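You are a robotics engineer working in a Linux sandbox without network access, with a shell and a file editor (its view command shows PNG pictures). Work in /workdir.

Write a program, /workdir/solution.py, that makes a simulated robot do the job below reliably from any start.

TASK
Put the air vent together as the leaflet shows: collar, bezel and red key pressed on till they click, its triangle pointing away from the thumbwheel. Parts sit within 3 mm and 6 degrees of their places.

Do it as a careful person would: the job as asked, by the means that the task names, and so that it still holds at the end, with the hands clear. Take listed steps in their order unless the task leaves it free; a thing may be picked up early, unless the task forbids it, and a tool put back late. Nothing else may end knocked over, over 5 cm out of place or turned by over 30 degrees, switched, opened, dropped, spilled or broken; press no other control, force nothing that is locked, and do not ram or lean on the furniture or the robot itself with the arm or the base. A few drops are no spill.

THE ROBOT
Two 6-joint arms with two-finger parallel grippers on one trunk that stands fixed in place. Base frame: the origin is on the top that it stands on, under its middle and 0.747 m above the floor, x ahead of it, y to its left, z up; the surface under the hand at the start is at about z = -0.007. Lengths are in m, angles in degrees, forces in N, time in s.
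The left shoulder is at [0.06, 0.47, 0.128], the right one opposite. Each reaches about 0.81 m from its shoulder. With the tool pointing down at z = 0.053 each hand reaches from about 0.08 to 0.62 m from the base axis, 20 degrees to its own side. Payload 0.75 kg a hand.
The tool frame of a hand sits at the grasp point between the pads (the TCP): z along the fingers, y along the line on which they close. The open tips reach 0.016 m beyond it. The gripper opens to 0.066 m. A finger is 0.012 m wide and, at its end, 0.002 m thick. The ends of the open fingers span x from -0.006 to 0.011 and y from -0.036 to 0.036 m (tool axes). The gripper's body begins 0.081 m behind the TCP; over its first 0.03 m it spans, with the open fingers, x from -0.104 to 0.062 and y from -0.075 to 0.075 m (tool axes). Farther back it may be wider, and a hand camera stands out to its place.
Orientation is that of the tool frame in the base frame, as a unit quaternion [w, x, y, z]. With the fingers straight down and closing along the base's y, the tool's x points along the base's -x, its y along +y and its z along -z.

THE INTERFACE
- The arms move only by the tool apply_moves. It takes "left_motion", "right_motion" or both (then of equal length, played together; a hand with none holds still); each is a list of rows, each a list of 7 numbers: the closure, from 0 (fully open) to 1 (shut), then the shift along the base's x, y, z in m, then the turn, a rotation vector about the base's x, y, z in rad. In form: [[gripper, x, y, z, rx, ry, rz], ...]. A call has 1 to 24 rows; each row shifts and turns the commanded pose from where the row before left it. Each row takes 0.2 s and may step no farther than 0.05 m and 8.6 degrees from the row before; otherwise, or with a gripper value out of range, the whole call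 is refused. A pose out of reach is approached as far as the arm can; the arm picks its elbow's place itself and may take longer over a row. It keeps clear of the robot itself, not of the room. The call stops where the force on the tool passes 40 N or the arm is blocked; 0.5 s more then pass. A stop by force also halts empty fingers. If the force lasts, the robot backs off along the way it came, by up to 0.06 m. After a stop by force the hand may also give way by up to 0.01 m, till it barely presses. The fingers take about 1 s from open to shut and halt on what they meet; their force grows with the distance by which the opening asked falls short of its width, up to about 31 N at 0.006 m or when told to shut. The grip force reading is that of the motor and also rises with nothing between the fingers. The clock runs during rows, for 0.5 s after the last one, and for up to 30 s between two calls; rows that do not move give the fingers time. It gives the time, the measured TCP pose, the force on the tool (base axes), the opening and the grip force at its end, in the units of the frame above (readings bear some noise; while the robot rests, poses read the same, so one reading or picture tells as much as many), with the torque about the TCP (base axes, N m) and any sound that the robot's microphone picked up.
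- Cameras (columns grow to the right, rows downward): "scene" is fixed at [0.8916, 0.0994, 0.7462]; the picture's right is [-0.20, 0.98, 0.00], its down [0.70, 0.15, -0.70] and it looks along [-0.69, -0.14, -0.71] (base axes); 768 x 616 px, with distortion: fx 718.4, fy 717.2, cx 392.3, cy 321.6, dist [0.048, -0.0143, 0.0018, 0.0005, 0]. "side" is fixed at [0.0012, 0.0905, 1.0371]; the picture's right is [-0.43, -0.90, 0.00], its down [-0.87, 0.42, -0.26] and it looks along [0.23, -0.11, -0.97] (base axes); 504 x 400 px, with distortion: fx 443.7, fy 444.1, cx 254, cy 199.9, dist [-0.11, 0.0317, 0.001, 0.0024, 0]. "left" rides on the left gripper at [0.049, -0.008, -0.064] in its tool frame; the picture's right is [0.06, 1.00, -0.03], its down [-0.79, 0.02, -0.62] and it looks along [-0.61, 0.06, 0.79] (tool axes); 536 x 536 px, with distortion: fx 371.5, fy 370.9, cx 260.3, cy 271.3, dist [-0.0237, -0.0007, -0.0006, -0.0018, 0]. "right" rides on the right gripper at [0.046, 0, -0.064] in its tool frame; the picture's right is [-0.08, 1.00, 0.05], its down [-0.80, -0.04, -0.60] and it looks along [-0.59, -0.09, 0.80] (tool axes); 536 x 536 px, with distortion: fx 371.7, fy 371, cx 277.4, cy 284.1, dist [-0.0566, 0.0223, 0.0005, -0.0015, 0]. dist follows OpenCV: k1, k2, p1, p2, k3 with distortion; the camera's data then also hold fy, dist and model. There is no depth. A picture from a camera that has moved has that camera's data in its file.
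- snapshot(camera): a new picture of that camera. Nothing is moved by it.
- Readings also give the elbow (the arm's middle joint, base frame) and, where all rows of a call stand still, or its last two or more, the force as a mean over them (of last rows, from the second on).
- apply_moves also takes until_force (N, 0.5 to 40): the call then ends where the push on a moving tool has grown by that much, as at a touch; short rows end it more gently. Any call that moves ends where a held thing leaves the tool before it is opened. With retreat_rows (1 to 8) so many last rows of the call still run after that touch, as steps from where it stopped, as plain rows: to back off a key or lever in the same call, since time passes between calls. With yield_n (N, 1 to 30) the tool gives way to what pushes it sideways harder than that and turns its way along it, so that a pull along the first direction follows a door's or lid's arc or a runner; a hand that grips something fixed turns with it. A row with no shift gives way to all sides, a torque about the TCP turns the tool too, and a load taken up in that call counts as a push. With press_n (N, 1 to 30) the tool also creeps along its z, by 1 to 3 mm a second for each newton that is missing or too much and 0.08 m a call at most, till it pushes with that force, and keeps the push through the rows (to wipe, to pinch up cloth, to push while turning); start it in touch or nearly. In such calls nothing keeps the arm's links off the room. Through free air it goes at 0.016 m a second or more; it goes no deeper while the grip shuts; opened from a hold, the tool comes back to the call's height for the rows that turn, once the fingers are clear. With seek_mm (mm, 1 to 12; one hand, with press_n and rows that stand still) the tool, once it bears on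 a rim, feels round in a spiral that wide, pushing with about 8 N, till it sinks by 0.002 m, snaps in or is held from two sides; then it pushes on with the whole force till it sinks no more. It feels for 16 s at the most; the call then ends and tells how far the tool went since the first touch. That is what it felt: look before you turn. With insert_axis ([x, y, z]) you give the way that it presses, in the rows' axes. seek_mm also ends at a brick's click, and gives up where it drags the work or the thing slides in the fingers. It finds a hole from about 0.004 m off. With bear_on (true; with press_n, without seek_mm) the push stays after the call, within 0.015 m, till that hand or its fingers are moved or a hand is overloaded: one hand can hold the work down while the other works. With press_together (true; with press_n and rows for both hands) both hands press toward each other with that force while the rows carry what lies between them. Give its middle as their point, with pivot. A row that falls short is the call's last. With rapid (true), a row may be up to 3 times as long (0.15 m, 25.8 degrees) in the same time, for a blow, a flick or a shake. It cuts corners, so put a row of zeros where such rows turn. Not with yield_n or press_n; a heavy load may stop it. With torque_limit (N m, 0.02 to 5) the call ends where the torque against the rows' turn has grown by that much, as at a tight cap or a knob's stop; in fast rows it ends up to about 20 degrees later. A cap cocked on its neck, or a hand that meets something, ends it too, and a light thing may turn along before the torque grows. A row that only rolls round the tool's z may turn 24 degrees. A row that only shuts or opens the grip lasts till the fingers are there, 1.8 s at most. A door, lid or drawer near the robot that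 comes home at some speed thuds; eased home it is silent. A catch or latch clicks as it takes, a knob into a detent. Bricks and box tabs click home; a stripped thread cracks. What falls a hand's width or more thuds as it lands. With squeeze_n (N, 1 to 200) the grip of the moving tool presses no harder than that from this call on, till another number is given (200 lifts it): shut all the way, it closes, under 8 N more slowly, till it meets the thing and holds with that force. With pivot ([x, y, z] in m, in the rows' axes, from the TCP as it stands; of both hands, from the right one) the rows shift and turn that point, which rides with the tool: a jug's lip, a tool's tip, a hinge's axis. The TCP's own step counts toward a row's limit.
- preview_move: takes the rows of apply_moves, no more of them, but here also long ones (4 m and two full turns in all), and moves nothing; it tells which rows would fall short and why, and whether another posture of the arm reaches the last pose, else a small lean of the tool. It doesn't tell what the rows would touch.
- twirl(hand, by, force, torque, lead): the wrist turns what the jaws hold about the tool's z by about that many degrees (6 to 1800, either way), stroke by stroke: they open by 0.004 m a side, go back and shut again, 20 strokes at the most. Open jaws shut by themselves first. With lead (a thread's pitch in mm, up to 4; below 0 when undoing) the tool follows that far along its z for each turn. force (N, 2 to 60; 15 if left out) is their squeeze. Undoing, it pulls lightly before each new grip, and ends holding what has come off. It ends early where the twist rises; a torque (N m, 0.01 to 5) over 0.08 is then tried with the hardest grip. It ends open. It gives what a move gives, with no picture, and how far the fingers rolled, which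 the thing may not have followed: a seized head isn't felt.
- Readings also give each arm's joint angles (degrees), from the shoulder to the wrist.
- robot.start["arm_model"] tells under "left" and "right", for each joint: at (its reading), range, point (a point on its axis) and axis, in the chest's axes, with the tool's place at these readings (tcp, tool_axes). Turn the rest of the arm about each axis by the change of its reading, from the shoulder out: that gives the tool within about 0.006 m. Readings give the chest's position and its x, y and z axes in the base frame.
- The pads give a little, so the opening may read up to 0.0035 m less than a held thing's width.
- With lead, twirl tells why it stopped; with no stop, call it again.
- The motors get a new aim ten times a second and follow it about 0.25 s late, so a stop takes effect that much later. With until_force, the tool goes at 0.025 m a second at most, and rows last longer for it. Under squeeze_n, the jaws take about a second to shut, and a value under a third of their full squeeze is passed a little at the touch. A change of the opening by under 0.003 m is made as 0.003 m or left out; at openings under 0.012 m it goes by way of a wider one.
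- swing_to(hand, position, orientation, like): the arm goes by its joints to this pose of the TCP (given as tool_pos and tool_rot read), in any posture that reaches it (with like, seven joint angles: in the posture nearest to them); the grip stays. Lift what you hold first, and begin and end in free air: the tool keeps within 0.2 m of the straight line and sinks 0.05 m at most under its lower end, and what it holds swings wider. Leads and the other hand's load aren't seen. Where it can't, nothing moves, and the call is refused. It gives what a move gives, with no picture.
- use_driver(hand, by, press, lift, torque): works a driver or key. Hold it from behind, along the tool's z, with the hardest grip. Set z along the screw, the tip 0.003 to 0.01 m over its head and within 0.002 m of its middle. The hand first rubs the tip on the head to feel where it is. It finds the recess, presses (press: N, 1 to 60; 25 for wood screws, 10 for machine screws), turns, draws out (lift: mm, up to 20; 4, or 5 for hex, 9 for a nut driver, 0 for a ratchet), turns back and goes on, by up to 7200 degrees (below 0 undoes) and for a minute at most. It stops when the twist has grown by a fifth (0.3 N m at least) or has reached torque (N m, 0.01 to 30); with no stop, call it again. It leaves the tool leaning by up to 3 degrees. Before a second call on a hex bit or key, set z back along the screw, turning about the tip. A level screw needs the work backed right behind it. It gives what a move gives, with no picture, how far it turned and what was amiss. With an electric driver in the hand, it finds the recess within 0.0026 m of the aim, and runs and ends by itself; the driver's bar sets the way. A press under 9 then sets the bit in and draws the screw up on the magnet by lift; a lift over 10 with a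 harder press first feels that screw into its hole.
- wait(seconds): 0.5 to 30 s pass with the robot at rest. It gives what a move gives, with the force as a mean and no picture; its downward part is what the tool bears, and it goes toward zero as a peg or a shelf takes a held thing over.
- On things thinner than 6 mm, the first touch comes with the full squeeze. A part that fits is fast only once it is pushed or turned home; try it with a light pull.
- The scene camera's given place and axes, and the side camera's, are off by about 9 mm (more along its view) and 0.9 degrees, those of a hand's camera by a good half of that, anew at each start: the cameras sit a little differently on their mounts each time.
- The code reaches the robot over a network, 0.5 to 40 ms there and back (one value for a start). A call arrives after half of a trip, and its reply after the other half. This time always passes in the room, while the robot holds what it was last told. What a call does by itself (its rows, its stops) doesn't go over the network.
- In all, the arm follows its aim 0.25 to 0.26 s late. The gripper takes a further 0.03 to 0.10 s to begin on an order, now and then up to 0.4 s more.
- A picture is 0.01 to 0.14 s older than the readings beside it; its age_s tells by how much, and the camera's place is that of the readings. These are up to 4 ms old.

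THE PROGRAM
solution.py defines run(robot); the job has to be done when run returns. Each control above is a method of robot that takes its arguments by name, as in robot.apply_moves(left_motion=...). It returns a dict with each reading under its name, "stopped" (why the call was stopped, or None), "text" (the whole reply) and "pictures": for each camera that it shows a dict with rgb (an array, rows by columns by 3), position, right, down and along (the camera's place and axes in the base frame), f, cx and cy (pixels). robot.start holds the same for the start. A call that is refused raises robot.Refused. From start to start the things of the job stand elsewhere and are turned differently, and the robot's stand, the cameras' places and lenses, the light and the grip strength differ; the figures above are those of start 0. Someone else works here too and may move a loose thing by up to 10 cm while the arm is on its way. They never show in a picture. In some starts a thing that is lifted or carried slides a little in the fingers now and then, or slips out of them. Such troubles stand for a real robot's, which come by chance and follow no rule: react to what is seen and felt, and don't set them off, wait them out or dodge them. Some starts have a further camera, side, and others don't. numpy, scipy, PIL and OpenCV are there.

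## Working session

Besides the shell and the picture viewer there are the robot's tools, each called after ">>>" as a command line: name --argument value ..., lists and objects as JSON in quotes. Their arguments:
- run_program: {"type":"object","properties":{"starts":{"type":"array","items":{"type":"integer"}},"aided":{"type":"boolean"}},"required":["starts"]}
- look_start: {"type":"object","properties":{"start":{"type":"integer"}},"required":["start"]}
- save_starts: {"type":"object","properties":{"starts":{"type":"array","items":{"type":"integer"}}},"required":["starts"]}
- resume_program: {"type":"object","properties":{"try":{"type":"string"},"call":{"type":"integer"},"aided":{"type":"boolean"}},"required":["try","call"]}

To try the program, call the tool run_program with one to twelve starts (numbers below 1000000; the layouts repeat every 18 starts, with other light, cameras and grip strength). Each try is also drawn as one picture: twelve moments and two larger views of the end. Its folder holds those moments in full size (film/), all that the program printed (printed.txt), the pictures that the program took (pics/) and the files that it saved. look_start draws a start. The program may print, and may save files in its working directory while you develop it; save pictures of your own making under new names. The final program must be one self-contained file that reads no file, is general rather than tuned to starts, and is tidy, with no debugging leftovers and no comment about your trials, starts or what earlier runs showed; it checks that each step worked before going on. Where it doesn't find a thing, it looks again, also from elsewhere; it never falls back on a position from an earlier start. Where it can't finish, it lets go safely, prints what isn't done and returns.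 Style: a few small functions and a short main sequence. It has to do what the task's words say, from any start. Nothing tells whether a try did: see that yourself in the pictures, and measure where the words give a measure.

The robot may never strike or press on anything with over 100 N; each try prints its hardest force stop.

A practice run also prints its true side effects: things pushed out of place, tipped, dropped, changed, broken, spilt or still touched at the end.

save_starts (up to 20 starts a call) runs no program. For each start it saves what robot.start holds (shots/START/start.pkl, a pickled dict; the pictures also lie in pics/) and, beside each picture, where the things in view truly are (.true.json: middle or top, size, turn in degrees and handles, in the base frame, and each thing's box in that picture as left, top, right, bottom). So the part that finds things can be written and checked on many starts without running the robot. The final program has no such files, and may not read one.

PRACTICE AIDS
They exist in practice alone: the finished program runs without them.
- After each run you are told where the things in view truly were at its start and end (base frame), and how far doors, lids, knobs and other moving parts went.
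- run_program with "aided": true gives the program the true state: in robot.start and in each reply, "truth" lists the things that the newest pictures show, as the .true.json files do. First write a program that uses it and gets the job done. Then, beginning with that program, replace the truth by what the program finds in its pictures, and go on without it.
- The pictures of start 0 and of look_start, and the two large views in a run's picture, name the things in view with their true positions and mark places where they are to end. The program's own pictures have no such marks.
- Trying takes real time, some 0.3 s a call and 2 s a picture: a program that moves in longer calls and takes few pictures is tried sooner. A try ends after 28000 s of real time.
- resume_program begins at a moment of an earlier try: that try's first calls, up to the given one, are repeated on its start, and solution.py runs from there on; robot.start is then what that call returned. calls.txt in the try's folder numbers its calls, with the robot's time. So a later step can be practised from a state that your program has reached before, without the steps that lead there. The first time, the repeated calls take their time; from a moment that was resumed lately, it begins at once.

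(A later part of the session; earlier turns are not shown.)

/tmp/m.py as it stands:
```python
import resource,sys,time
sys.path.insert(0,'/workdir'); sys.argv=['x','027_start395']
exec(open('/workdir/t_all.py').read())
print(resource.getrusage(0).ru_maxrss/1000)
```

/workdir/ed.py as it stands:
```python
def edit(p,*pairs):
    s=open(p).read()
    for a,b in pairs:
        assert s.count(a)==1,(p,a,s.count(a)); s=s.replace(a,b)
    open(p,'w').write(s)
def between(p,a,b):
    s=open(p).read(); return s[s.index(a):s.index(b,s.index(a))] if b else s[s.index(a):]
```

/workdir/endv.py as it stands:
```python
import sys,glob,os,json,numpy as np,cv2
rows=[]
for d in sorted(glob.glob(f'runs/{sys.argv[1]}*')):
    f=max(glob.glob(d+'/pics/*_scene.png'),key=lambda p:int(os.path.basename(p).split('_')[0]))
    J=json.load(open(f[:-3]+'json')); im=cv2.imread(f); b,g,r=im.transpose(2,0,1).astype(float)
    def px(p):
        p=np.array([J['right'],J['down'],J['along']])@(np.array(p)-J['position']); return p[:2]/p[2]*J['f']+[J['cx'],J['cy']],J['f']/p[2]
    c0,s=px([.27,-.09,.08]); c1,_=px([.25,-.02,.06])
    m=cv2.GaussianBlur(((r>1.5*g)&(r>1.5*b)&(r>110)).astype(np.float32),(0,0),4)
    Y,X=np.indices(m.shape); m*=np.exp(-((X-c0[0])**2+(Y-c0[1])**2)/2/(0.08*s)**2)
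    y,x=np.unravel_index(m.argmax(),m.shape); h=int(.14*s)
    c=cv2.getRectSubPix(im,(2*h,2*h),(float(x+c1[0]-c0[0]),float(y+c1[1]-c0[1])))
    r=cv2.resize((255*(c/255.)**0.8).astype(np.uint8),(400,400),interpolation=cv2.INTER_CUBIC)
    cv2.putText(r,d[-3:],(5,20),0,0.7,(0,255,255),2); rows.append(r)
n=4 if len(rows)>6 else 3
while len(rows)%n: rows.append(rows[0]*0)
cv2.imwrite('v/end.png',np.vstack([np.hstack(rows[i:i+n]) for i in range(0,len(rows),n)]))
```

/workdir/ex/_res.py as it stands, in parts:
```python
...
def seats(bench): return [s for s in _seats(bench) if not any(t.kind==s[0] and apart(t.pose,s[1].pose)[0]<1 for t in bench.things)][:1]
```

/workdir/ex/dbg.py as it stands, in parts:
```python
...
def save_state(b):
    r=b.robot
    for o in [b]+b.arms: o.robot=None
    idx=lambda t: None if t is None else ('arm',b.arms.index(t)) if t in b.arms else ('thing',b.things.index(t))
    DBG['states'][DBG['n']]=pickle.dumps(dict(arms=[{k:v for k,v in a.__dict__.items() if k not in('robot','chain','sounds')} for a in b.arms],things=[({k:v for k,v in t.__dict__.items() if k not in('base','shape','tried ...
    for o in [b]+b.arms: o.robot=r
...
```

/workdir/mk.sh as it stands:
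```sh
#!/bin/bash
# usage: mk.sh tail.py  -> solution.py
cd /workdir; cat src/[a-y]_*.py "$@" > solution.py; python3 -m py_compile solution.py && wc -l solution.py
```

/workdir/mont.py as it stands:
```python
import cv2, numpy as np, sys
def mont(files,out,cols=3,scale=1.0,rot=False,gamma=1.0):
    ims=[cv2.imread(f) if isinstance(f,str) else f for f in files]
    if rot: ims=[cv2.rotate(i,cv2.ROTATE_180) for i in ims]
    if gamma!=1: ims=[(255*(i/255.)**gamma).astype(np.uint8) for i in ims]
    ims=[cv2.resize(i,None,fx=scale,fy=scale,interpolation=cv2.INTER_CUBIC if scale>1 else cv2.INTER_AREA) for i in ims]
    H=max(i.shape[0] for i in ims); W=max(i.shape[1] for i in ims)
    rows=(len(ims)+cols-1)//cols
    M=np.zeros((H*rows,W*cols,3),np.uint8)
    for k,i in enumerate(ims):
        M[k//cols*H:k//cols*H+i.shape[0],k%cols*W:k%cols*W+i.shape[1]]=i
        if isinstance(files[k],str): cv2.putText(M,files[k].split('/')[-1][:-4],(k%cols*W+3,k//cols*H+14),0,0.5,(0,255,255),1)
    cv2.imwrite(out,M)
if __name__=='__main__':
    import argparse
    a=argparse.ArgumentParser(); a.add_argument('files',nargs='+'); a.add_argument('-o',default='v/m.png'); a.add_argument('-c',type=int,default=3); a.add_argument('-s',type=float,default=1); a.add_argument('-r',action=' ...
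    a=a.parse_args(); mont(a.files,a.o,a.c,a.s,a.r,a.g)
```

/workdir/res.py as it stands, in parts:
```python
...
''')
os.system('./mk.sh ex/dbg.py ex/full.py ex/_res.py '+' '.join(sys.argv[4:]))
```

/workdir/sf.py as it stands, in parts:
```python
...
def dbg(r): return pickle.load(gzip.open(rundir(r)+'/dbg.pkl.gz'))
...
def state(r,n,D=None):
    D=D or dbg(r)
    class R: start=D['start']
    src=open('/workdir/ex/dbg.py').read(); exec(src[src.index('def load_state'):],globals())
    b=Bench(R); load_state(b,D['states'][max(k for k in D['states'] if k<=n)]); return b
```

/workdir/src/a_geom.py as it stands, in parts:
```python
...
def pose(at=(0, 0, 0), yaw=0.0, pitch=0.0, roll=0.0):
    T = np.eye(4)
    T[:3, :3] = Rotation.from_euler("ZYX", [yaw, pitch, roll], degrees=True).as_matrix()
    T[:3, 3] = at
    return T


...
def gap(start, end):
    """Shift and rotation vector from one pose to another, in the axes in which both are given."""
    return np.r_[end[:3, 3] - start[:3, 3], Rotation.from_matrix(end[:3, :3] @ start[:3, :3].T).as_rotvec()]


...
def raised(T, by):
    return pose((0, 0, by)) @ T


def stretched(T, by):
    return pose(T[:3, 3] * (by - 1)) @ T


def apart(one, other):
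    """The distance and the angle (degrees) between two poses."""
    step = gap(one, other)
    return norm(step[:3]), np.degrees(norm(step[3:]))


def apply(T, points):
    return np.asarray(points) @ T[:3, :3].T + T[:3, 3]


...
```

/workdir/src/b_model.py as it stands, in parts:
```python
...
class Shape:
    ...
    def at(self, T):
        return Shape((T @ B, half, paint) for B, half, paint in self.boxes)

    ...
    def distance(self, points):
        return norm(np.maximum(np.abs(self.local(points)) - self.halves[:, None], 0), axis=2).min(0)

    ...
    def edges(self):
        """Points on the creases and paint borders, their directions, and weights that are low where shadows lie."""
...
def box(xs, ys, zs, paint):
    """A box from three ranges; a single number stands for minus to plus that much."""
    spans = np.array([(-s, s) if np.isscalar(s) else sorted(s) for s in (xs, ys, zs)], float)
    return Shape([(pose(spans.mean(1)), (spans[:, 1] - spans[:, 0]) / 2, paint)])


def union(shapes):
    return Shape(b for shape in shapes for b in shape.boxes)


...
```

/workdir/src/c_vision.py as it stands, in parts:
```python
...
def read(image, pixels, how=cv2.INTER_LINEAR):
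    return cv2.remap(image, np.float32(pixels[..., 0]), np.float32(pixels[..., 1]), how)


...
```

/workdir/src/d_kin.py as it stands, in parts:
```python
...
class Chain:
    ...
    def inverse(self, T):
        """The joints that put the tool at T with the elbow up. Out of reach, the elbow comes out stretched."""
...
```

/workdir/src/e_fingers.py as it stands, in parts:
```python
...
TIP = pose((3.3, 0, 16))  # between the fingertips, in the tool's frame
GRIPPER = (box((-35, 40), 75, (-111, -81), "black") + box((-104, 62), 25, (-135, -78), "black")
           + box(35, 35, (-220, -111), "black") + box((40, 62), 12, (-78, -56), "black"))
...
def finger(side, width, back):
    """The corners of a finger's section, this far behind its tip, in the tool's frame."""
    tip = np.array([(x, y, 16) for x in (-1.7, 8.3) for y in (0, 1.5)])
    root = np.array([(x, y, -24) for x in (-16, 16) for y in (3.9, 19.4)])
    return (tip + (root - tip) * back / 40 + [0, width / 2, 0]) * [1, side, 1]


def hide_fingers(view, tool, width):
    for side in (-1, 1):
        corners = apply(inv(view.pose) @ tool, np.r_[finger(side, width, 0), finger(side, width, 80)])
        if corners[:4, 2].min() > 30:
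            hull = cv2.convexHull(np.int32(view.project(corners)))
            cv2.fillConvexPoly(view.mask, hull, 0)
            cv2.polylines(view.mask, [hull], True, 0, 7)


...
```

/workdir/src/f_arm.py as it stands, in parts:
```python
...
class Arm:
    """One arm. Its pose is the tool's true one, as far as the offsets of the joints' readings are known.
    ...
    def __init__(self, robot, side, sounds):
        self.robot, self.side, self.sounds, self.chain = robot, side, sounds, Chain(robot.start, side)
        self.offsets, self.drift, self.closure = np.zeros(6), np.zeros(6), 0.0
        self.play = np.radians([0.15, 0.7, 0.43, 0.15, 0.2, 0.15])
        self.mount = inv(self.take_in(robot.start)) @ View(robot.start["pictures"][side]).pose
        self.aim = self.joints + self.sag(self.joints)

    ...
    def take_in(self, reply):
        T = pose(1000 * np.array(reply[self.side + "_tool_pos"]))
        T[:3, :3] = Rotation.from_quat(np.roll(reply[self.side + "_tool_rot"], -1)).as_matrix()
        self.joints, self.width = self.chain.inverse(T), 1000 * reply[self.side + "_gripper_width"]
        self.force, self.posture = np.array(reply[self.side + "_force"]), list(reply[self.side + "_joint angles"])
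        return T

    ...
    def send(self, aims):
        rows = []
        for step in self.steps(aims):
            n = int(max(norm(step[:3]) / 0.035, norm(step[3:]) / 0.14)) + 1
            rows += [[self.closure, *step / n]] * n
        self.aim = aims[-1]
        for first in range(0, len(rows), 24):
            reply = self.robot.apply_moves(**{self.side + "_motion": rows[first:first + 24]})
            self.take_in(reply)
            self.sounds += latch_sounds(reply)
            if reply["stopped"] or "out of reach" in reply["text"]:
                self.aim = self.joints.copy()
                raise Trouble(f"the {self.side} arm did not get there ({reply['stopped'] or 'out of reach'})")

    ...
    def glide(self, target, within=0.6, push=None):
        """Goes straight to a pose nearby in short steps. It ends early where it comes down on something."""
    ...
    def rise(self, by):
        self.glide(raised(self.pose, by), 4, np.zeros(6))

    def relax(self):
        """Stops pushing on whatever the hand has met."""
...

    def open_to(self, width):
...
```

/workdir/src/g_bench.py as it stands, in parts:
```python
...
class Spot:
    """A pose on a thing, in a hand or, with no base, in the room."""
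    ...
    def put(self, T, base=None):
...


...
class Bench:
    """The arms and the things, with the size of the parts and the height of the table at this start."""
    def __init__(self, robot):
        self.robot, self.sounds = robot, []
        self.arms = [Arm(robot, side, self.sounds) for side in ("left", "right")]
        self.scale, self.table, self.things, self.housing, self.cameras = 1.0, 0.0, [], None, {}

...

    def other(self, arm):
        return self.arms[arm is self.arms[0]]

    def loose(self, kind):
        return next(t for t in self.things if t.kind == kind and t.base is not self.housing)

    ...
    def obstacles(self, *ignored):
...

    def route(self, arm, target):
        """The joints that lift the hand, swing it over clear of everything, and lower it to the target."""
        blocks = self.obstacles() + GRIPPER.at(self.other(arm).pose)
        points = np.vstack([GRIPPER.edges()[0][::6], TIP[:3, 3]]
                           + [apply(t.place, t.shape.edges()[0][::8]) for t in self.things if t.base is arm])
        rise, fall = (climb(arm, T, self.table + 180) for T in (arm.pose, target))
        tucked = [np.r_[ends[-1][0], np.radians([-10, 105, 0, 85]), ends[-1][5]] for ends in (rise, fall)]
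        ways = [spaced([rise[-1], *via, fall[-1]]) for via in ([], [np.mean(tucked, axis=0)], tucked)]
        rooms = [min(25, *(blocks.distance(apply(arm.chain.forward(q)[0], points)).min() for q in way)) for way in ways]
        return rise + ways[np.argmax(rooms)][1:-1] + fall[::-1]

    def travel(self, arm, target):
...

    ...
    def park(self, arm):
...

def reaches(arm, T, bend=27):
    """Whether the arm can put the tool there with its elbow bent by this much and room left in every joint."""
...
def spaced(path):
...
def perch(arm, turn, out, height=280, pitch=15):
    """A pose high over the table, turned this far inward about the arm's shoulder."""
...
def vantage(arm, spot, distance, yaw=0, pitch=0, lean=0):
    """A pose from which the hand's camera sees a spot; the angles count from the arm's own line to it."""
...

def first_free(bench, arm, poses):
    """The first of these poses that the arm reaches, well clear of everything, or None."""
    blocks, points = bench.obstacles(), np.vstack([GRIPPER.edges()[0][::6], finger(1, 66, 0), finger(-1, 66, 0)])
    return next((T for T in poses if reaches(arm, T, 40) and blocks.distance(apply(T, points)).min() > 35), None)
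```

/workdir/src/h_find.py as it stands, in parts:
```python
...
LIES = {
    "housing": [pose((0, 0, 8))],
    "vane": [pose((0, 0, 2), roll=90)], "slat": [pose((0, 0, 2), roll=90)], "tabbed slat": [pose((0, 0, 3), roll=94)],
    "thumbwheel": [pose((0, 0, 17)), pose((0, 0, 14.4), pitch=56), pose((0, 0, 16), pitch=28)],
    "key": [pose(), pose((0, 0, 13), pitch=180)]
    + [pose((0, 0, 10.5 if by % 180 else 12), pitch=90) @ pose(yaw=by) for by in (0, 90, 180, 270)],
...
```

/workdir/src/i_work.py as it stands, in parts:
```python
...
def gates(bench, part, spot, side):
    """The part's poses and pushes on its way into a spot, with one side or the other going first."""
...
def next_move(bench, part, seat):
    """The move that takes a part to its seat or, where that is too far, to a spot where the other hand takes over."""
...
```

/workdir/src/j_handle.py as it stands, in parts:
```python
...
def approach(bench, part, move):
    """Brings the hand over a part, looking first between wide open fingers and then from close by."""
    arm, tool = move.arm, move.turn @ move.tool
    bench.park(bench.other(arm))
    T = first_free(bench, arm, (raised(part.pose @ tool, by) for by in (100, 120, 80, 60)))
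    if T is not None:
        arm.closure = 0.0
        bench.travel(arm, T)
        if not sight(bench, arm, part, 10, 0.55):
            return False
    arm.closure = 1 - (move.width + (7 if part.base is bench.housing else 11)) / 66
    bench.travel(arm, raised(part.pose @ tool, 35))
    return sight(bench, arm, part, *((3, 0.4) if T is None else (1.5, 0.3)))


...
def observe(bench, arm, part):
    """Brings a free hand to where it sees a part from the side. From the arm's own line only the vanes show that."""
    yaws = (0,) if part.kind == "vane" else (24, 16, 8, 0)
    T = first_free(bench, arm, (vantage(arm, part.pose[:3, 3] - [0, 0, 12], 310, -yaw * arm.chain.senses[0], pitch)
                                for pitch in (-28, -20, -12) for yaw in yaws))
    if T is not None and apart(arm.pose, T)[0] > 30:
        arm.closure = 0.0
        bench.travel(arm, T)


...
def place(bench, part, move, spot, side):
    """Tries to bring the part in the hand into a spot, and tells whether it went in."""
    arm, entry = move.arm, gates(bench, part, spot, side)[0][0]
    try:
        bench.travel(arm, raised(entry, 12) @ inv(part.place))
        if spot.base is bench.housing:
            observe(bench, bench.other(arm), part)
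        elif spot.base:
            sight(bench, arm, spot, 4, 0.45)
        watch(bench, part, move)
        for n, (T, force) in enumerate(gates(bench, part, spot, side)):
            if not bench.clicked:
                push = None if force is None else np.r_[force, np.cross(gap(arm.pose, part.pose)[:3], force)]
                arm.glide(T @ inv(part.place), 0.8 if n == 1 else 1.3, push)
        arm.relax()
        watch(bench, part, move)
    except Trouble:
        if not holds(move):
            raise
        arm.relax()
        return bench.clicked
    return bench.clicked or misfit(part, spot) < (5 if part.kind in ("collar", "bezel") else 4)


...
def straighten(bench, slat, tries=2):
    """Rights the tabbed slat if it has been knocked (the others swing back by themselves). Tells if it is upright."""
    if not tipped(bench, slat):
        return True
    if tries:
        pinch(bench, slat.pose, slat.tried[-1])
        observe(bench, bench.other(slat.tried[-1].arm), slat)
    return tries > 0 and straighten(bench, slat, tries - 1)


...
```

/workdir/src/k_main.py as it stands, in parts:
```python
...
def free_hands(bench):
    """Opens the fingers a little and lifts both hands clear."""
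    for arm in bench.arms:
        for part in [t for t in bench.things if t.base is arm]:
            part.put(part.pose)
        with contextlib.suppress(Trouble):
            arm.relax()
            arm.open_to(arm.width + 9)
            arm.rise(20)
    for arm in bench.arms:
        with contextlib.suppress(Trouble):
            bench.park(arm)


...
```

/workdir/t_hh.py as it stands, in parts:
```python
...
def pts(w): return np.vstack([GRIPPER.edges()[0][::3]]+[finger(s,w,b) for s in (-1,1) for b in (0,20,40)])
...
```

```bash
cd /workdir && rm -rf old/src_053 && cp -r src old/src_053 && cat > t_obs.py <<'E'
# t_obs.py RUN...: plays the whole job with ideal arms and reports the least gap between the hands
from t_hh import *
import dev
def dist(a,b):
    L,R=a.pose,b.pose
    if norm(L[:3,3]-R[:3,3])>330: return 999
    return min(GRIPPER.distance(apply(inv(R)@L,pts(a.width))).min(),GRIPPER.distance(apply(inv(L)@R,pts(b.width))).min())
LOG={}; TAG=['']; USED=[]
def follow(arm,path):
    arm.width=max(66*(1-arm.closure),0)
    for p,q in zip(path,path[1:]):
        for s in (.5,1):
            arm.joints=p+(q-p)*s-arm.offsets; d=dist(*b.arms); LOG[TAG[0]]=min(LOG.get(TAG[0],(999,)),(d,kind))
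Arm.follow=follow; Arm.restate_aim=lambda s:None; Bench.allows=lambda *a:True
_v=dev.vantage; last=[]
def vant(arm,spot,d,yaw=0,pitch=0,lean=0): last[:]=[(int(d),int(abs(yaw)),pitch)]; return _v(arm,spot,d,yaw,pitch,lean)
dev.vantage=vant
def spots(bench,part):
    blocks,reach=bench.obstacles(part),norm(part.shape.edges()[0][:,:2],axis=1).max()+16
    disc=np.array([(x,y,0) for x in range(-8,9) for y in range(-8,9) if np.hypot(x,y)<=8])*reach/8
    lie=stretched(LIES.get(part.kind,[pose()])[0],bench.scale)
    return [Spot(pose(m,yaw)@lie) for m in np.array(list(itertools.product(range(75,450,50),range(-120,121,60),[bench.table]))) for yaw in (0,90) if blocks.distance(m+disc+[0,0,5]).min()>4]
dev.bare_spots=spots
for r in sys.argv[1:]:
    D=dbg(r); b=state(r,min(D['states']),D); LOG.clear(); USED=[]
    if os.environ.get('DX'): b.housing.place=pose((float(os.environ['DX']),0,0))@b.housing.place
    other=lambda a: b.arms[a is b.arms[0]]
    for kind,seat in seats(b):
        p=b.loose(kind)
        for _ in range(3):
            m=next_move(b,p,seat); a=m.arm
            if not a: break
            TAG[0]='park'; b.park(other(a)); p.place=p.place@m.turn; a.closure=1-(m.width+8)/66
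            TAG[0]='fetch'; b.travel(a,p.pose@m.tool); p.put(p.pose,a)
            for side in (1,-1):
                G=[T@inv(p.place) for T,_ in gates(b,p,m.spot,side)]
                TAG[0]='bring'; b.travel(a,raised(G[0],12))
                if m.spot.base is b.housing:
                    TAG[0]='in'; observe(b,other(a),p)
                    if side==1: USED.append(kind[0]+('%d/%d/%d'%last[0] if apart(other(a).pose,perch(other(a),26,220))[0]>1 else 'NONE'))
                TAG[0]='glide'; a.follow([a.chain.inverse(T) for T in [a.pose]+G+[raised(G[-1],20)]])
            p.put(m.spot.pose,m.spot.base)
            if m.spot is seat: break
        p.put(seat.pose,seat.base)
    print(r[9:],int(r[9:])%18,b.housing.pose[:2,3].round(),*['%s %.0f%s'%(k,v[0],v[1][0]) for k,v in LOG.items() if v[1:]],'\n     ',*[u.replace('310/','') for u in USED],flush=True)
E
time python3 t_obs.py 031_start339 032_start351 031_start335 032_start353 048_start424 020_start324
```

```text
339 15 [213. -66.] fetch 173v bring 7c in 12s glide 12s park 19t 
      v0/-28 v0/-28 v0/-28 v0/-28 v0/-28 c24/-28 t16/-28 s16/-28 s16/-28 s24/-28 t8/-28 b16/-28 k8/-28
351 9 [194. -24.] bring 3c in 2s glide 6c park 7t 
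      v0/-28 v0/-28 v0/-28 v0/-28 v0/-28 c24/-28 t24/-28 s24/-28 s24/-28 s24/-28 t8/-28 b24/-28 k16/-28
335 11 [265.  -8.] bring 0c in 24c glide 3c park 17t 
      v0/-28 v0/-28 v0/-28 v0/-28 v0/-28 c24/-28 t24/-28 s24/-28 s24/-28 s24/-28 t16/-28 b24/-28 k24/-28
353 11 [264.  -8.] bring 0c in 21c glide 3c park 17t 
      v0/-28 v0/-28 v0/-28 v0/-28 v0/-28 c24/-28 t24/-28 s24/-28 s24/-28 s24/-28 t16/-28 b24/-28 k24/-28
424 10 [221. -45.] fetch 139k bring 0c in 18s glide 30s park 11t 
      v0/-28 v0/-28 v0/-28 v0/-28 v0/-28 c24/-28 t24/-28 s24/-28 s24/-28 s24/-28 t8/-28 b16/-28 k16/-28
324 0 [301.   0.] bring 1c in 28c glide 6c park 12t 
      v0/-28 v0/-28 v0/-28 v0/-28 v0/-28 c24/-28 t24/-28 s24/-28 s24/-28 s24/-28 t24/-28 b24/-28 k24/-28
real	1m17.898s
user	1m17.385s
sys	0m0.180s
```

```bash
cd /workdir && diff -r src old/src_053 && python3 - <<'E'
from ed import *
import re,glob
edit('src/e_fingers.py',
('''def hide_fingers(view''','''OPEN_HAND = GRIPPER + box(12, 42, (-81, 16), "black")
HAND_POINTS = np.vstack([GRIPPER.edges()[0][::6]] + [finger(side, 66, back) for side in (-1, 1) for back in (0, 40)])


def hide_fingers(view'''))
edit('src/f_arm.py',
('''        self.offsets, self.drift, self.closure = np.zeros(6), np.zeros(6), 0.0
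''','''        self.offsets, self.drift, self.closure, self.other = np.zeros(6), np.zeros(6), 0.0, None
'''),
('''                self.aim = self.joints.copy()
                raise''','''                for arm in [self] + [self.other] * (f"({self.other.side} hand)" in str(reply["stopped"])):
                    arm.take_in(reply)
                    arm.aim = arm.joints.copy()
                raise'''))
edit('src/g_bench.py',
('''        self.scale, self.table, self.things''','''        self.arms[1].other, self.arms[0].other = self.arms
        self.scale, self.table, self.things'''),
('''    def other(self, arm):
        return self.arms[arm is self.arms[0]]

''',''),
('''        blocks = self.obstacles() + GRIPPER.at(self.other(arm).pose)
        points = np.vstack([GRIPPER.edges()[0][::6], TIP[:3, 3]]
''','''        blocks = self.obstacles() + OPEN_HAND.at(arm.other.pose)
        points = np.vstack([HAND_POINTS, TIP[:3, 3]]
'''),
(between('src/g_bench.py','def first_free',None),'''def first_free(bench, arm, poses):
    """The first of these poses that the arm reaches, well clear of everything and of the other hand's way up and down."""
    blocks = bench.obstacles() + union(OPEN_HAND.at(raised(arm.other.pose, by)) for by in (-45, 0, 45, 90))
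    return next((T for T in poses if reaches(arm, T, 40) and blocks.distance(apply(T, HAND_POINTS)).min() > 35), None)
'''))
edit('src/j_handle.py',
('''    T = first_free(bench, arm, (vantage(arm, part.pose[:3, 3] - [0, 0, 12], 310, -yaw * arm.chain.senses[0], pitch)
                                for pitch in (-28, -20, -12) for yaw in yaws))
''','''    T = first_free(bench, arm, (vantage(arm, part.pose[:3, 3] - [0, 0, 12], distance, -yaw * arm.chain.senses[0], pitch)
                                for pitch in (-28, -20, -12) for yaw in yaws for distance in range(310, 380, 15)))
'''))
edit('src/k_main.py',
('''        with contextlib.suppress(Trouble):
            arm.relax()
            arm.open_to(arm.width + 9)
            arm.rise(20)
''','''        for action, *amount in ((arm.relax,), (arm.open_to, arm.width + 9), (arm.rise, 20)):
            with contextlib.suppress(Trouble):
                action(*amount)
'''))
for f in glob.glob('src/*.py'):
    s=open(f).read(); t=s.replace('bench.other(arm)','arm.other').replace('bench.other(slat.tried[-1].arm)','slat.tried[-1].arm.other')
    if t!=s: open(f,'w').write(t)
edit('ex/dbg.py',("('robot','chain','sounds')","('robot','chain','sounds','other')"))
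E
grep -n "other(" src/*.py ex/*.py; awk 'length>120{print FILENAME": "FNR}' src/*.py
(python3 t_obs.py 031_start339 032_start351 031_start335 > /tmp/a.txt 2>&1 & python3 t_obs.py 031_start338 048_start424 020_start324 > /tmp/b.txt 2>&1; wait); cat /tmp/a.txt /tmp/b.txt
```

```text
ex/e1.py:12:            pick(b,p,g); h0=p.place; place(b,p,seat); b.look(b.other(g.arm)); print(DBG['n'],true_near(kind,p.pose),round(time.time()-t0))
ex/e2.py:15:        arm=b.arms[int(st.pose[1,3]<0)]; b.park(b.other(arm)); V=[]
ex/e2.py:28:            pick(b,p,g); h0=p.place; place(b,p,seat); b.look(b.other(g.arm)); print(DBG['n'],true_near(kind,p.pose),round(time.time()-t0))
ex/e3.py:7:    bench.park(bench.other(arm)); bench.travel(arm,raised(T,20)); arm.open_to(0); arm.glide(raised(T,8)); arm.glide(raised(T,2),1.5)
ex/e3.py:31:            arm.relax(); arm.open_to(arm.width+10); p.put(seat,b.housing); arm.glide(raised(arm.pose,18),3); b.look(b.other(arm))
src/g_bench.py: 160
339 15 [213. -66.] fetch 173v bring 22c in 36s glide 44s park 38s 
      v0/-28 v0/-28 v0/-28 v0/-28 v0/-28 c325/24/-28 t340/24/-28 s340/24/-28 s340/24/-28 s24/-28 t8/-28 b370/24/-28 k8/-28
351 9 [194. -24.] bring 21c in 18s glide 46s park 32s 
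      v0/-28 v0/-28 v0/-28 v0/-28 v0/-28 c340/24/-28 t340/24/-28 s340/24/-28 s325/24/-28 s24/-28 t355/16/-28 b24/-28 k16/-28
335 11 [265.  -8.] bring 29c in 51c glide 44c park 57t 
      v0/-28 v0/-28 v0/-28 v0/-28 v0/-28 c355/24/-28 t24/-28 s24/-28 s24/-28 s24/-28 t16/-28 b24/-28 k24/-28
338 14 [261.   3.] bring 24c in 41c glide 33c park 38t 
      v0/-28 v0/-28 v0/-28 v0/-28 v0/-28 c340/24/-28 t24/-28 s24/-28 s24/-28 s24/-28 t16/-28 b24/-28 k24/-28
424 10 [221. -45.] fetch 139k bring 1c in 17s glide 45s park 32s 
      v0/-28 v0/-28 v0/-28 v0/-28 v0/-28 c325/24/-28 t325/24/-28 s325/24/-28 s325/24/-28 s325/24/-28 t8/-28 b355/24/-28 k16/-28
324 0 [301.   0.] bring 25c in 48c glide 34c park 38t 
      v0/-28 v0/-28 v0/-28 v0/-28 v0/-28 c340/24/-28 t24/-28 s24/-28 s24/-28 s24/-28 t24/-28 b24/-28 k24/-28
```

```bash
cd /workdir && python3 - <<'E'
from ed import *
edit('src/g_bench.py',
('''    """The first of these poses that the arm reaches, well clear of everything and of the other hand's way up and down."""
''','''    """The first of these poses in reach that is well clear of everything, even if the other hand rises or sinks."""
'''),
('''        ways = [spaced([rise[-1], *via, fall[-1]]) for via in ([], [np.mean(tucked, axis=0)], tucked)]
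''','''        corners = [[np.r_[waist[-1][0], rest[-1][1:]]] for waist, rest in ((rise, fall), (fall, rise))]
        ways = [spaced([rise[-1], *via, fall[-1]]) for via in ([], [np.mean(tucked, axis=0)], tucked, *corners)]
'''))
edit('src/j_handle.py',
('range(310, 380, 15)','(310, 330, 350)'),
('''    try:
        bench.travel(arm, raised(entry, 12)''','''    try:
        bench.park(arm.other)
        bench.travel(arm, raised(entry, 12)'''))
edit('t_obs.py',("TAG[0]='bring'; b.travel","TAG[0]='park'; b.park(other(a)); TAG[0]='bring'; b.travel"))
E
awk 'length>120{print FILENAME": "FNR}' src/*.py
(python3 t_obs.py 027_start342 031_start343 027_start344 027_start345 022_start328 025_start329 032_start348 032_start349 048_start422 > /tmp/a.txt 2>&1 & python3 t_obs.py 032_start351 048_start424 031_start335 031_start336 031_start337 031_start338 031_start339 031_start340 025_start341 > /tmp/b.txt 2>&1; wait); cat /tmp/a.txt /tmp/b.txt | sed 's#/-28##g'
```

```text
342 0 [301.   0.] in 45c glide 62c park 49c 
      v0 v0 v0 v0 v0 c330/24 t24 s24 s24 s24 t24 b24 k24
343 1 [156.  -5.] in 33c glide 62c park 55b 
      v0 v0 v0 v0 v0 c24 t350/24 s330/24 s330/24 s330/24 t330/16 b24 k330/16
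344 2 [260. -52.] in 21s glide 54s park 48s 
      v0 v0 v0 v0 v0 v0 c330/24 t24 s24 s24 s24 t8 b24 k16
345 3 [265.  14.] in 33c glide 50c park 52c 
      v0 v0 v0 v0 v0 c350/24 t24 s24 s24 s24 t24 b24 k24
328 4 [210. -43.] in 39s glide 58v park 30s 
      v0 v0 v0 v0 v0 c330/24 t24 s24 s24 s24 t8 b330/24 k16
329 5 [253. -38.] in 48c glide 54k park 45c 
      v0 v0 v0 v0 v0 c330/24 t24 s24 s24 s24 t8 b24 k16
348 6 [297. -66.] fetch 142k bring 145k in 21s glide 46s park 49s 
      v0 v0 v0 v0 v0 v0 v0 c24 t24 s24 s24 s24 t16 b24 k24
349 7 [239.  34.] fetch 156v bring 156v in 33t glide 58c park 44s 
      v0 v0 v0 v0 v0 c330/24 t24 s24 s24 s24 t24 b24 k24
422 8 [253. -19.] in 33t glide 54k park 55t 
      v0 v0 v0 v0 v0 c330/24 t330/24 s330/24 s24 s24 t16 b24 k16
351 9 [194. -24.] in 20s glide 42s park 32s 
      v0 v0 v0 v0 v0 c350/24 t330/24 s330/24 s330/24 s24 t350/16 b24 k16
424 10 [221. -45.] fetch 139k bring 142k in 21s glide 49s park 35s 
      v0 v0 v0 v0 v0 c330/24 t330/24 s330/24 s330/24 s330/24 t8 b350/24 k16
335 11 [265.  -8.] in 48c glide 64c park 48c 
      v0 v0 v0 v0 v0 c350/24 t24 s24 s24 s24 t16 b24 k24
336 12 [276. -30.] bring 144k in 34t glide 53t park 59c 
      v0 v0 v0 v0 v0 c330/24 t24 s24 s24 s24 t16 b24 k24
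337 13 [230.  -6.] fetch 202t bring 202t in 51s glide 72c park 52c 
      v0 v0 v0 v0 v0 c330/24 t24 s24 s24 s24 t16 b24 k16
338 14 [261.   3.] in 31c glide 47c park 48c 
      v0 v0 v0 v0 v0 c350/24 t24 s24 s24 s24 t16 b24 k24
339 15 [213. -66.] fetch 173v bring 136c in 27s glide 54s park 40c 
      v0 v0 v0 v0 v0 c330/24 t350/24 s350/24 s350/24 s24 t8 b16 k8
340 16 [309. -38.] fetch 142v bring 142v in 27t glide 44t park 51v 
      v0 v330/0 v330/0 v0 v0 c330/24 t24 s24 s24 s24 t24 b24 k24
341 17 [274. -87.] fetch 129v bring 129v in 26s glide 49s park 51s 
      v0 v0 v0 v0 v0 v0 c24 t24 s330/16 s24 s24 t16 b16 k24
```

```bash
cd /workdir && python3 - <<'E'
s=open('t_obs.py').read()
s=s.replace("for r in sys.argv[1:]:","""import inspect,textwrap
src_=open('src/g_bench.py').read(); src_=textwrap.dedent(src_[src_.index('    def route'):src_.index('    def travel')]).replace("    return rise +","    if np.argmax(rooms)>2: print('   corner',TAG[0],kind,np.round(rooms),np.degrees([rise[-1][0],fall[-1][0]]).round())\\n    return rise +")
exec(src_); Bench.route=route
for r in sys.argv[1:]:""")
open('t_obs2.py','w').write(s)
E
(python3 t_obs2.py 027_start342 031_start343 027_start344 027_start345 022_start328 025_start329 032_start348 032_start349 048_start422 > /tmp/a.txt 2>&1 & python3 t_obs2.py 032_start351 048_start424 031_start335 031_start336 031_start337 031_start338 031_start339 031_start340 025_start341 > /tmp/b.txt 2>&1; wait); cat /tmp/a.txt /tmp/b.txt | grep -v "/-28"
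```

```text
342 0 [301.   0.] in 45c glide 62c park 49c 
343 1 [156.  -5.] in 33c glide 62c park 55b 
344 2 [260. -52.] in 21s glide 54s park 48s 
345 3 [265.  14.] in 33c glide 50c park 52c 
328 4 [210. -43.] in 39s glide 58v park 30s 
329 5 [253. -38.] in 48c glide 54k park 45c 
348 6 [297. -66.] fetch 142k bring 145k in 21s glide 46s park 49s 
349 7 [239.  34.] fetch 156v bring 156v in 33t glide 58c park 44s 
422 8 [253. -19.] in 33t glide 54k park 55t 
   corner in slat [18.  0.  0.  0. 25.] [ 26. 105.]
   corner in slat [18.  0.  0.  0. 25.] [ 26. 105.]
351 9 [194. -24.] in 20s glide 42s park 32s 
424 10 [221. -45.] fetch 139k bring 142k in 21s glide 49s park 35s 
335 11 [265.  -8.] in 48c glide 64c park 48c 
336 12 [276. -30.] bring 144k in 34t glide 53t park 59c 
337 13 [230.  -6.] fetch 202t bring 202t in 51s glide 72c park 52c 
338 14 [261.   3.] in 31c glide 47c park 48c 
339 15 [213. -66.] fetch 173v bring 136c in 27s glide 54s park 40c 
340 16 [309. -38.] fetch 142v bring 142v in 27t glide 44t park 51v 
341 17 [274. -87.] fetch 129v bring 129v in 26s glide 49s park 51s 
```

```bash
cd /workdir && ./mk.sh ex/dbg.py ex/full.py
```

```text
1522 solution.py
```

>>> run_program --starts '[441,429,433,424]' --aided true

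```text
start 441: the program ran to its end; ended at 1008 s after 923 calls; force stops 0; side effects: none; picture: runs/061_start441/film.png
truly, at the start (base frame, m): short vane middle [0.076, 0.285, 0.017], turned -171.0 degrees; short vane middle [0.081, 0.253, 0.017], turned -171.0 degrees; short vane middle [0.085, 0.222, 0.017], turned -171.0 degrees; short vane middle [0.09, 0.19, 0.017], turned -171.0 degrees; short vane middle [0.095, 0.158, 0.017], turned -171.0 degrees; long slat middle [0.078, -0.262, 0.017], turned 100.0 degrees; tabbed slat middle [0.107, -0.257, 0.02], turned 100.0 degrees; long slat middle [0.167, -0.246, 0.017], turned 100.0 degrees; long slat middle [0.137, -0.251, 0.017], turned 100.0 degrees; thumbwheel middle [0.324, 0.013, 0.012], turned 154.0 degrees; vent collar middle [0.232, 0.225, 0.013], turned -78.0 degrees; vent bezel middle [0.346, -0.27, 0.005], turned -97.0 degrees; hazard key middle [0.318, 0.129, 0.002], turned 151.0 degrees; vent housing middle [0.195, -0.024, 0.022], turned -82.0 degrees; wheel stand middle [0.391, -0.09, 0.011], turned -113.0 degrees; leaflet middle [0.521, 0.025, 0.128], turned -82.0 degrees
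truly, at the end (base frame, m): short vane middle [0.201, -0.058, 0.033], turned -171.0 degrees; short vane middle [0.197, -0.032, 0.033], turned 9.0 degrees; short vane middle [0.193, -0.007, 0.033], turned 9.0 degrees; short vane middle [0.189, 0.019, 0.033], turned 9.0 degrees; short vane middle [0.185, 0.045, 0.033], turned 9.0 degrees; long slat middle [0.22, -0.003, 0.064], turned -81.0 degrees; tabbed slat middle [0.184, -0.009, 0.067], turned 99.0 degrees; long slat middle [0.202, -0.006, 0.064], turned 99.0 degrees; long slat middle [0.166, -0.011, 0.064], turned 99.0 degrees; thumbwheel middle [0.193, -0.097, 0.067], turned 99.0 degrees; vent collar middle [0.195, -0.023, 0.053], turned -81.0 degrees; vent bezel middle [0.195, -0.023, 0.075], turned -81.0 degrees; hazard key middle [0.228, -0.093, 0.086], turned -82.0 degrees; slat stand middle [0.123, -0.253, 0.009], turned -80.0 degrees; detailing brush middle [0.453, 0.428, 0.007], turned -58.0 degrees; vane stand middle [0.085, 0.224, 0.009], turned 9.0 degrees
vane 56 L:1.7 p1.3 i0.8
vane 107 L:0.6 p1.3 i0.7
vane 156 L:0.0 p1.3 i0.7
vane 204 L:0.0 p1.0 i0.6
vane 253 L:0.0 p0.8 i0.6
collar 305 L:0.2 p1.8 i0.5 F12 snap
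tabbed slat 391 R:0.2 p0.9 i0.5
slat 447 R:0.4 p3.0 i0.3
slat 507 R:0.4 p1.5 i1.2
slat 562 R:1.1 p1.4 i0.8
thumbwheel 618 R:0.4 p1.0 i0.9
bezel 671 R:1.3 p3.0 i0.6 F14 snap
key 754 L:2.3 p1.8 R:0.3 p2.4 i1.6 F10 snap
923 1224 s 254 MB

start 429: the program ran to its end; ended at 923 s after 826 calls; force stops 0; side effects: none; picture: runs/061_start429/film.png
truly, at the start (base frame, m): short vane middle [0.047, 0.269, 0.017], turned -168.0 degrees; short vane middle [0.054, 0.237, 0.017], turned -168.0 degrees; short vane middle [0.061, 0.204, 0.017], turned -168.0 degrees; short vane middle [0.068, 0.172, 0.017], turned -168.0 degrees; short vane middle [0.075, 0.139, 0.017], turned -168.0 degrees; long slat middle [0.201, -0.32, 0.017], turned 102.0 degrees; tabbed slat middle [0.231, -0.314, 0.02], turned 102.0 degrees; long slat middle [0.17, -0.327, 0.017], turned 102.0 degrees; long slat middle [0.262, -0.307, 0.017], turned 102.0 degrees; thumbwheel middle [0.378, 0.022, 0.012], turned 114.0 degrees; vent collar middle [0.325, 0.272, 0.013], turned -19.0 degrees; vent bezel middle [0.41, -0.255, 0.004], turned -79.0 degrees; hazard key middle [0.142, -0.212, 0.001], turned -78.0 degrees; wheel stand middle [0.345, -0.056, 0.009], turned -75.0 degrees; leaflet middle [0.539, -0.022, 0.127], turned -79.0 degrees; vent housing middle [0.211, -0.066, 0.021], turned -79.0 degrees
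truly, at the end (base frame, m): short vane middle [0.199, 0.005, 0.033], turned 11.0 degrees; short vane middle [0.204, -0.022, 0.033], turned -169.0 degrees; short vane middle [0.209, -0.048, 0.033], turned -169.0 degrees; short vane middle [0.214, -0.075, 0.033], turned -169.0 degrees; short vane middle [0.219, -0.101, 0.033], turned 11.0 degrees; long slat middle [0.217, -0.047, 0.066], turned 101.0 degrees; tabbed slat middle [0.199, -0.051, 0.069], turned 101.0 degrees; long slat middle [0.181, -0.054, 0.066], turned 101.0 degrees; long slat middle [0.236, -0.043, 0.066], turned 101.0 degrees; thumbwheel middle [0.211, -0.142, 0.069], turned 101.0 degrees; vent collar middle [0.211, -0.066, 0.054], turned -79.0 degrees; vent bezel middle [0.211, -0.066, 0.077], turned -79.0 degrees; hazard key middle [0.248, -0.136, 0.089], turned -79.0 degrees; slat stand middle [0.215, -0.317, 0.009], turned -78.0 degrees; vent housing middle [0.211, -0.066, 0.021], turned -79.0 degrees; detailing brush middle [0.512, 0.437, 0.005], turned -96.0 degrees
vane 56 R:1.7 p1.0 i0.9
vane 109 L:1.8 p2.3 i0.8
vane 165 L:0.1 p0.9 i0.8
vane 212 L:0.0 p0.9 i1.1
vane 266 L:1.1 p0.6 i0.9
collar 319 L:1.1 p1.3 i0.3 F8 snap
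tabbed slat 399 R:0.0 p0.9 i0.3
slat 453 R:1.1 p1.3 i0.4
slat 509 R:0.1 p1.7 i1.1
slat 563 R:0.3 p1.0 i0.6
thumbwheel 616 R:1.0 p0.5 i0.6
bezel 664 R:2.4 p0.6 i0.5 F12 snap
key 741 R:1.7 p1.5 i0.9 F14 snap
826 1126 s 253 MB

start 433: the program ran to its end; ended at 1052 s after 878 calls; force stops 0; side effects: none; picture: runs/061_start433/film.png
truly, at the start (base frame, m): short vane middle [0.035, 0.251, 0.013], turned 170.0 degrees; short vane middle [0.029, 0.219, 0.013], turned 170.0 degrees; short vane middle [0.024, 0.187, 0.013], turned 170.0 degrees; short vane middle [0.018, 0.155, 0.013], turned 170.0 degrees; short vane middle [0.013, 0.123, 0.013], turned 170.0 degrees; long slat middle [0.27, -0.266, 0.013], turned 129.0 degrees; tabbed slat middle [0.222, -0.304, 0.016], turned 129.0 degrees; long slat middle [0.198, -0.323, 0.013], turned 129.0 degrees; long slat middle [0.246, -0.285, 0.013], turned 129.0 degrees; thumbwheel middle [0.06, -0.072, 0.008], turned -3.0 degrees; vent collar middle [0.194, 0.245, 0.009], turned -73.0 degrees; vent bezel middle [0.449, -0.265, 0.0], turned -178.0 degrees; hazard key middle [0.275, 0.025, -0.003], turned -82.0 degrees; leaflet middle [0.478, 0.089, 0.123], turned -76.0 degrees; wheel stand middle [0.313, -0.073, 0.005], turned -96.0 degrees; vent housing middle [0.156, -0.005, 0.017], turned -76.0 degrees
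truly, at the end (base frame, m): short vane middle [0.165, -0.039, 0.029], turned -166.0 degrees; short vane middle [0.158, -0.013, 0.029], turned 14.0 degrees; short vane middle [0.152, 0.012, 0.029], turned 14.0 degrees; short vane middle [0.146, 0.038, 0.029], turned 14.0 degrees; short vane middle [0.139, 0.064, 0.029], turned 14.0 degrees; long slat middle [0.125, 0.006, 0.061], turned -76.0 degrees; tabbed slat middle [0.143, 0.01, 0.064], turned -76.0 degrees; long slat middle [0.178, 0.018, 0.061], turned -76.0 degrees; long slat middle [0.161, 0.014, 0.061], turned -76.0 degrees; thumbwheel middle [0.159, -0.08, 0.064], turned -76.0 degrees; vent collar middle [0.155, -0.004, 0.049], turned -76.0 degrees; vent bezel middle [0.155, -0.004, 0.072], turned -76.0 degrees; hazard key middle [0.195, -0.071, 0.083], turned -76.0 degrees; slat stand middle [0.233, -0.295, 0.005], turned -51.0 degrees; detailing brush middle [0.425, 0.447, 0.001], turned -81.0 degrees; wheel stand middle [0.313, -0.073, 0.005], turned -96.0 degrees
vane 90 L:0.6 p1.4 i1.0
vane 135 L:0.0 p1.5 i0.9
vane 186 L:0.0 p1.5 i0.8
vane 238 L:0.0 p1.5 i0.7
vane 290 L:1.2 p1.9 i0.8
collar 341 L:0.0 p1.2 i0.3 F11 snap
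tabbed slat 420 R:1.2 p1.6 i1.2
slat 487 R:0.5 p3.3 i1.0
slat 542 R:0.3 p1.8 i0.8
slat 604 R:1.4 p3.1 i0.6
thumbwheel 668 R:2.5 p2.6 i0.8
bezel 717 R:1.5 p2.6 i0.3 F10 snap
key 797 R:1.4 p0.8 i0.4 F10 snap
878 1215 s 291 MB

start 424: the program ran to its end; ended at 1108 s after 1300 calls; force stops 0; side effects: none; picture: runs/061_start424/film.png
truly, at the start (base frame, m): short vane middle [0.105, 0.297, 0.011], turned -159.0 degrees; short vane middle [0.115, 0.27, 0.011], turned -159.0 degrees; short vane middle [0.126, 0.242, 0.011], turned -159.0 degrees; short vane middle [0.136, 0.214, 0.011], turned -159.0 degrees; short vane middle [0.147, 0.187, 0.011], turned -159.0 degrees; long slat middle [0.273, -0.257, 0.011], turned 92.0 degrees; tabbed slat middle [0.328, -0.255, 0.013], turned 92.0 degrees; long slat middle [0.245, -0.258, 0.011], turned 92.0 degrees; long slat middle [0.3, -0.256, 0.011], turned 92.0 degrees; thumbwheel middle [0.309, 0.013, 0.007], turned -13.0 degrees; vent collar middle [0.392, 0.314, 0.007], turned -122.0 degrees; vent bezel middle [0.484, -0.363, 0.0], turned 166.0 degrees; hazard key middle [0.284, 0.111, -0.003], turned -64.0 degrees; wheel stand middle [0.351, -0.053, 0.004], turned -62.0 degrees; leaflet middle [0.522, -0.051, 0.123], turned -88.0 degrees; vent housing middle [0.22, -0.046, 0.015], turned -87.0 degrees
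truly, at the end (base frame, m): short vane middle [0.22, -0.054, 0.025], turned 3.0 degrees; short vane middle [0.219, -0.03, 0.025], turned 3.0 degrees; short vane middle [0.218, -0.006, 0.025], turned 3.0 degrees; short vane middle [0.215, 0.018, 0.025], turned 3.0 degrees; long slat middle [0.194, -0.031, 0.054], turned 93.0 degrees; tabbed slat middle [0.21, -0.031, 0.057], turned 93.0 degrees; long slat middle [0.227, -0.03, 0.054], turned 93.0 degrees; long slat middle [0.244, -0.029, 0.054], turned 93.0 degrees; thumbwheel middle [0.21, -0.114, 0.057], turned -86.0 degrees; vent collar middle [0.219, -0.046, 0.044], turned -87.0 degrees; vent bezel middle [0.219, -0.046, 0.064], turned -87.0 degrees; hazard key middle [0.243, -0.112, 0.075], turned -87.0 degrees; slat stand middle [0.284, -0.256, 0.004], turned -87.0 degrees; vane stand middle [0.124, 0.246, 0.004], turned 21.0 degrees; vent housing middle [0.219, -0.046, 0.015], turned -87.0 degrees; detailing brush middle [0.547, 0.388, 0.002], turned -34.0 degrees
vane 58 L:3.2 p1.1 i0.6
vane 113 L:1.7 p1.5 i0.7
vane 165 L:0.0 p1.1 i0.7
vane 220 L:0.0 p3.4 i0.6
vane 271 L:0.0 p0.5 i0.5
collar 319 L:0.8 p1.4 i0.5 F14 snap
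tabbed slat 399 R:0.0 p1.6 i0.6
slat 450 R:0.5 p1.9 i0.5
slat 498 R:0.0 p1.4 i0.4
slat 552 R:0.5 p1.8 i0.3
thumbwheel 603 R:0.2 p1.2 i1.8
bezel 653 R:0.9 p1.8 i0.4 F12 snap
key 734 L:3.2 p0.5 L:3.1 p0.8 R:0.7 p0.7 i0.4 F13 snap
1300 1358 s 264 MB
```

```bash
cd /workdir && python3 t_hp.py 061 061; python3 endv.py 061; cat > ex/after.py <<'E'

def run(robot):
    import pickle
    np.set_printoptions(precision=1,suppress=True)
    stop=dict(robot.start)
    robot.start["pictures"]={c:robot.snapshot(camera=c)["pictures"][c] for c in ("left","right")}
    robot.start.setdefault("arm_model",MODEL)
    bench=Bench(robot); L,R=bench.arms
    R.aim=R.aim+np.radians([-1,0,0,0,0,9])
    class Fake:
        def apply_moves(s,**k): return stop
    L.robot=Fake()
    try: L.send([L.aim])
    except Trouble as t: print(t)
    L.robot=robot
    for arm in (L,R):
        T=arm.pose
        if arm is L: arm.glide(pose((0,40,0))@T,4)
        else:
            for _ in range(3): arm.relax(); arm.rise(10)
        print(arm.side,gap(T,arm.pose)*[1,1,1,57,57,57])
E
python3 -c "
from sf import *
open('/tmp/m.py','w').write('\nMODEL=%r\n'%(dbg('061_start441')['start']['arm_model'],))"; ./mk.sh /tmp/m.py ex/after.py
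```

```text
061_start424 10 glide 34@429(43>34) in 14@520(999>31) out 48@373(84>999)
061_start429 15 glide 41@532(41>41) in 11@528(999>39) out 27@564(50>999)
061_start433 1 glide 54@464(62>54) in 35@453(999>56) out 63@393(94>999)
061_start441 9 glide 47@473(52>47) in 29@330(999>74) out 33@509(62>999)
1465 solution.py
```

>>> resume_program --try "054_start441" --call 463

```text
start 441: the program ran to its end; ended at 574 s after 17 calls; force stops 1, the hardest at 49 N; side effects: none; picture: runs/062_start441/film.png
truly, at the start (base frame, m): short vane middle [0.076, 0.285, 0.017], turned -171.0 degrees; short vane middle [0.081, 0.253, 0.017], turned -171.0 degrees; short vane middle [0.085, 0.222, 0.017], turned -171.0 degrees; short vane middle [0.09, 0.19, 0.017], turned -171.0 degrees; short vane middle [0.095, 0.158, 0.017], turned -171.0 degrees; long slat middle [0.078, -0.262, 0.017], turned 100.0 degrees; tabbed slat middle [0.107, -0.257, 0.02], turned 100.0 degrees; long slat middle [0.167, -0.246, 0.017], turned 100.0 degrees; long slat middle [0.137, -0.251, 0.017], turned 100.0 degrees; thumbwheel middle [0.324, 0.013, 0.012], turned 154.0 degrees; vent collar middle [0.232, 0.225, 0.013], turned -78.0 degrees; vent bezel middle [0.346, -0.27, 0.005], turned -97.0 degrees; hazard key middle [0.318, 0.129, 0.002], turned 151.0 degrees; vent housing middle [0.195, -0.024, 0.022], turned -82.0 degrees; wheel stand middle [0.391, -0.09, 0.011], turned -113.0 degrees; leaflet middle [0.521, 0.025, 0.128], turned -82.0 degrees
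truly, at the end (base frame, m): short vane middle [0.201, -0.059, 0.033], turned -172.0 degrees; short vane middle [0.197, -0.033, 0.033], turned 9.0 degrees; short vane middle [0.193, -0.007, 0.033], turned 9.0 degrees; short vane middle [0.189, 0.018, 0.033], turned 9.0 degrees; short vane middle [0.185, 0.044, 0.033], turned 8.0 degrees; long slat middle [0.181, -0.018, 0.073], turned 116.0 degrees; tabbed slat middle [0.184, -0.009, 0.067], turned 98.0 degrees; long slat middle [0.167, -0.246, 0.017], turned 100.0 degrees; long slat middle [0.137, -0.251, 0.017], turned 100.0 degrees; thumbwheel middle [0.324, 0.013, 0.012], turned 154.0 degrees; vent collar middle [0.195, -0.024, 0.053], turned -82.0 degrees; vent bezel middle [0.346, -0.27, 0.005], turned -97.0 degrees; hazard key middle [0.318, 0.129, 0.002], turned 151.0 degrees; vent housing middle [0.195, -0.024, 0.022], turned -82.0 degrees; vane stand middle [0.086, 0.221, 0.009], turned 9.0 degrees; wheel stand middle [0.391, -0.09, 0.011], turned -113.0 degrees
the left arm did not get there (stopped in row 14 (right hand): the force on the tool passed its limit at 49 N (the readings are from after the stop) (hand on the other arm); the commanded pose is now the measured one)
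left [-0.6 39.3  1.4 -0.3 -0.1 -0. ]
right [ 2.6 14.5 44.   4.6 -1.1 -4.6]
```

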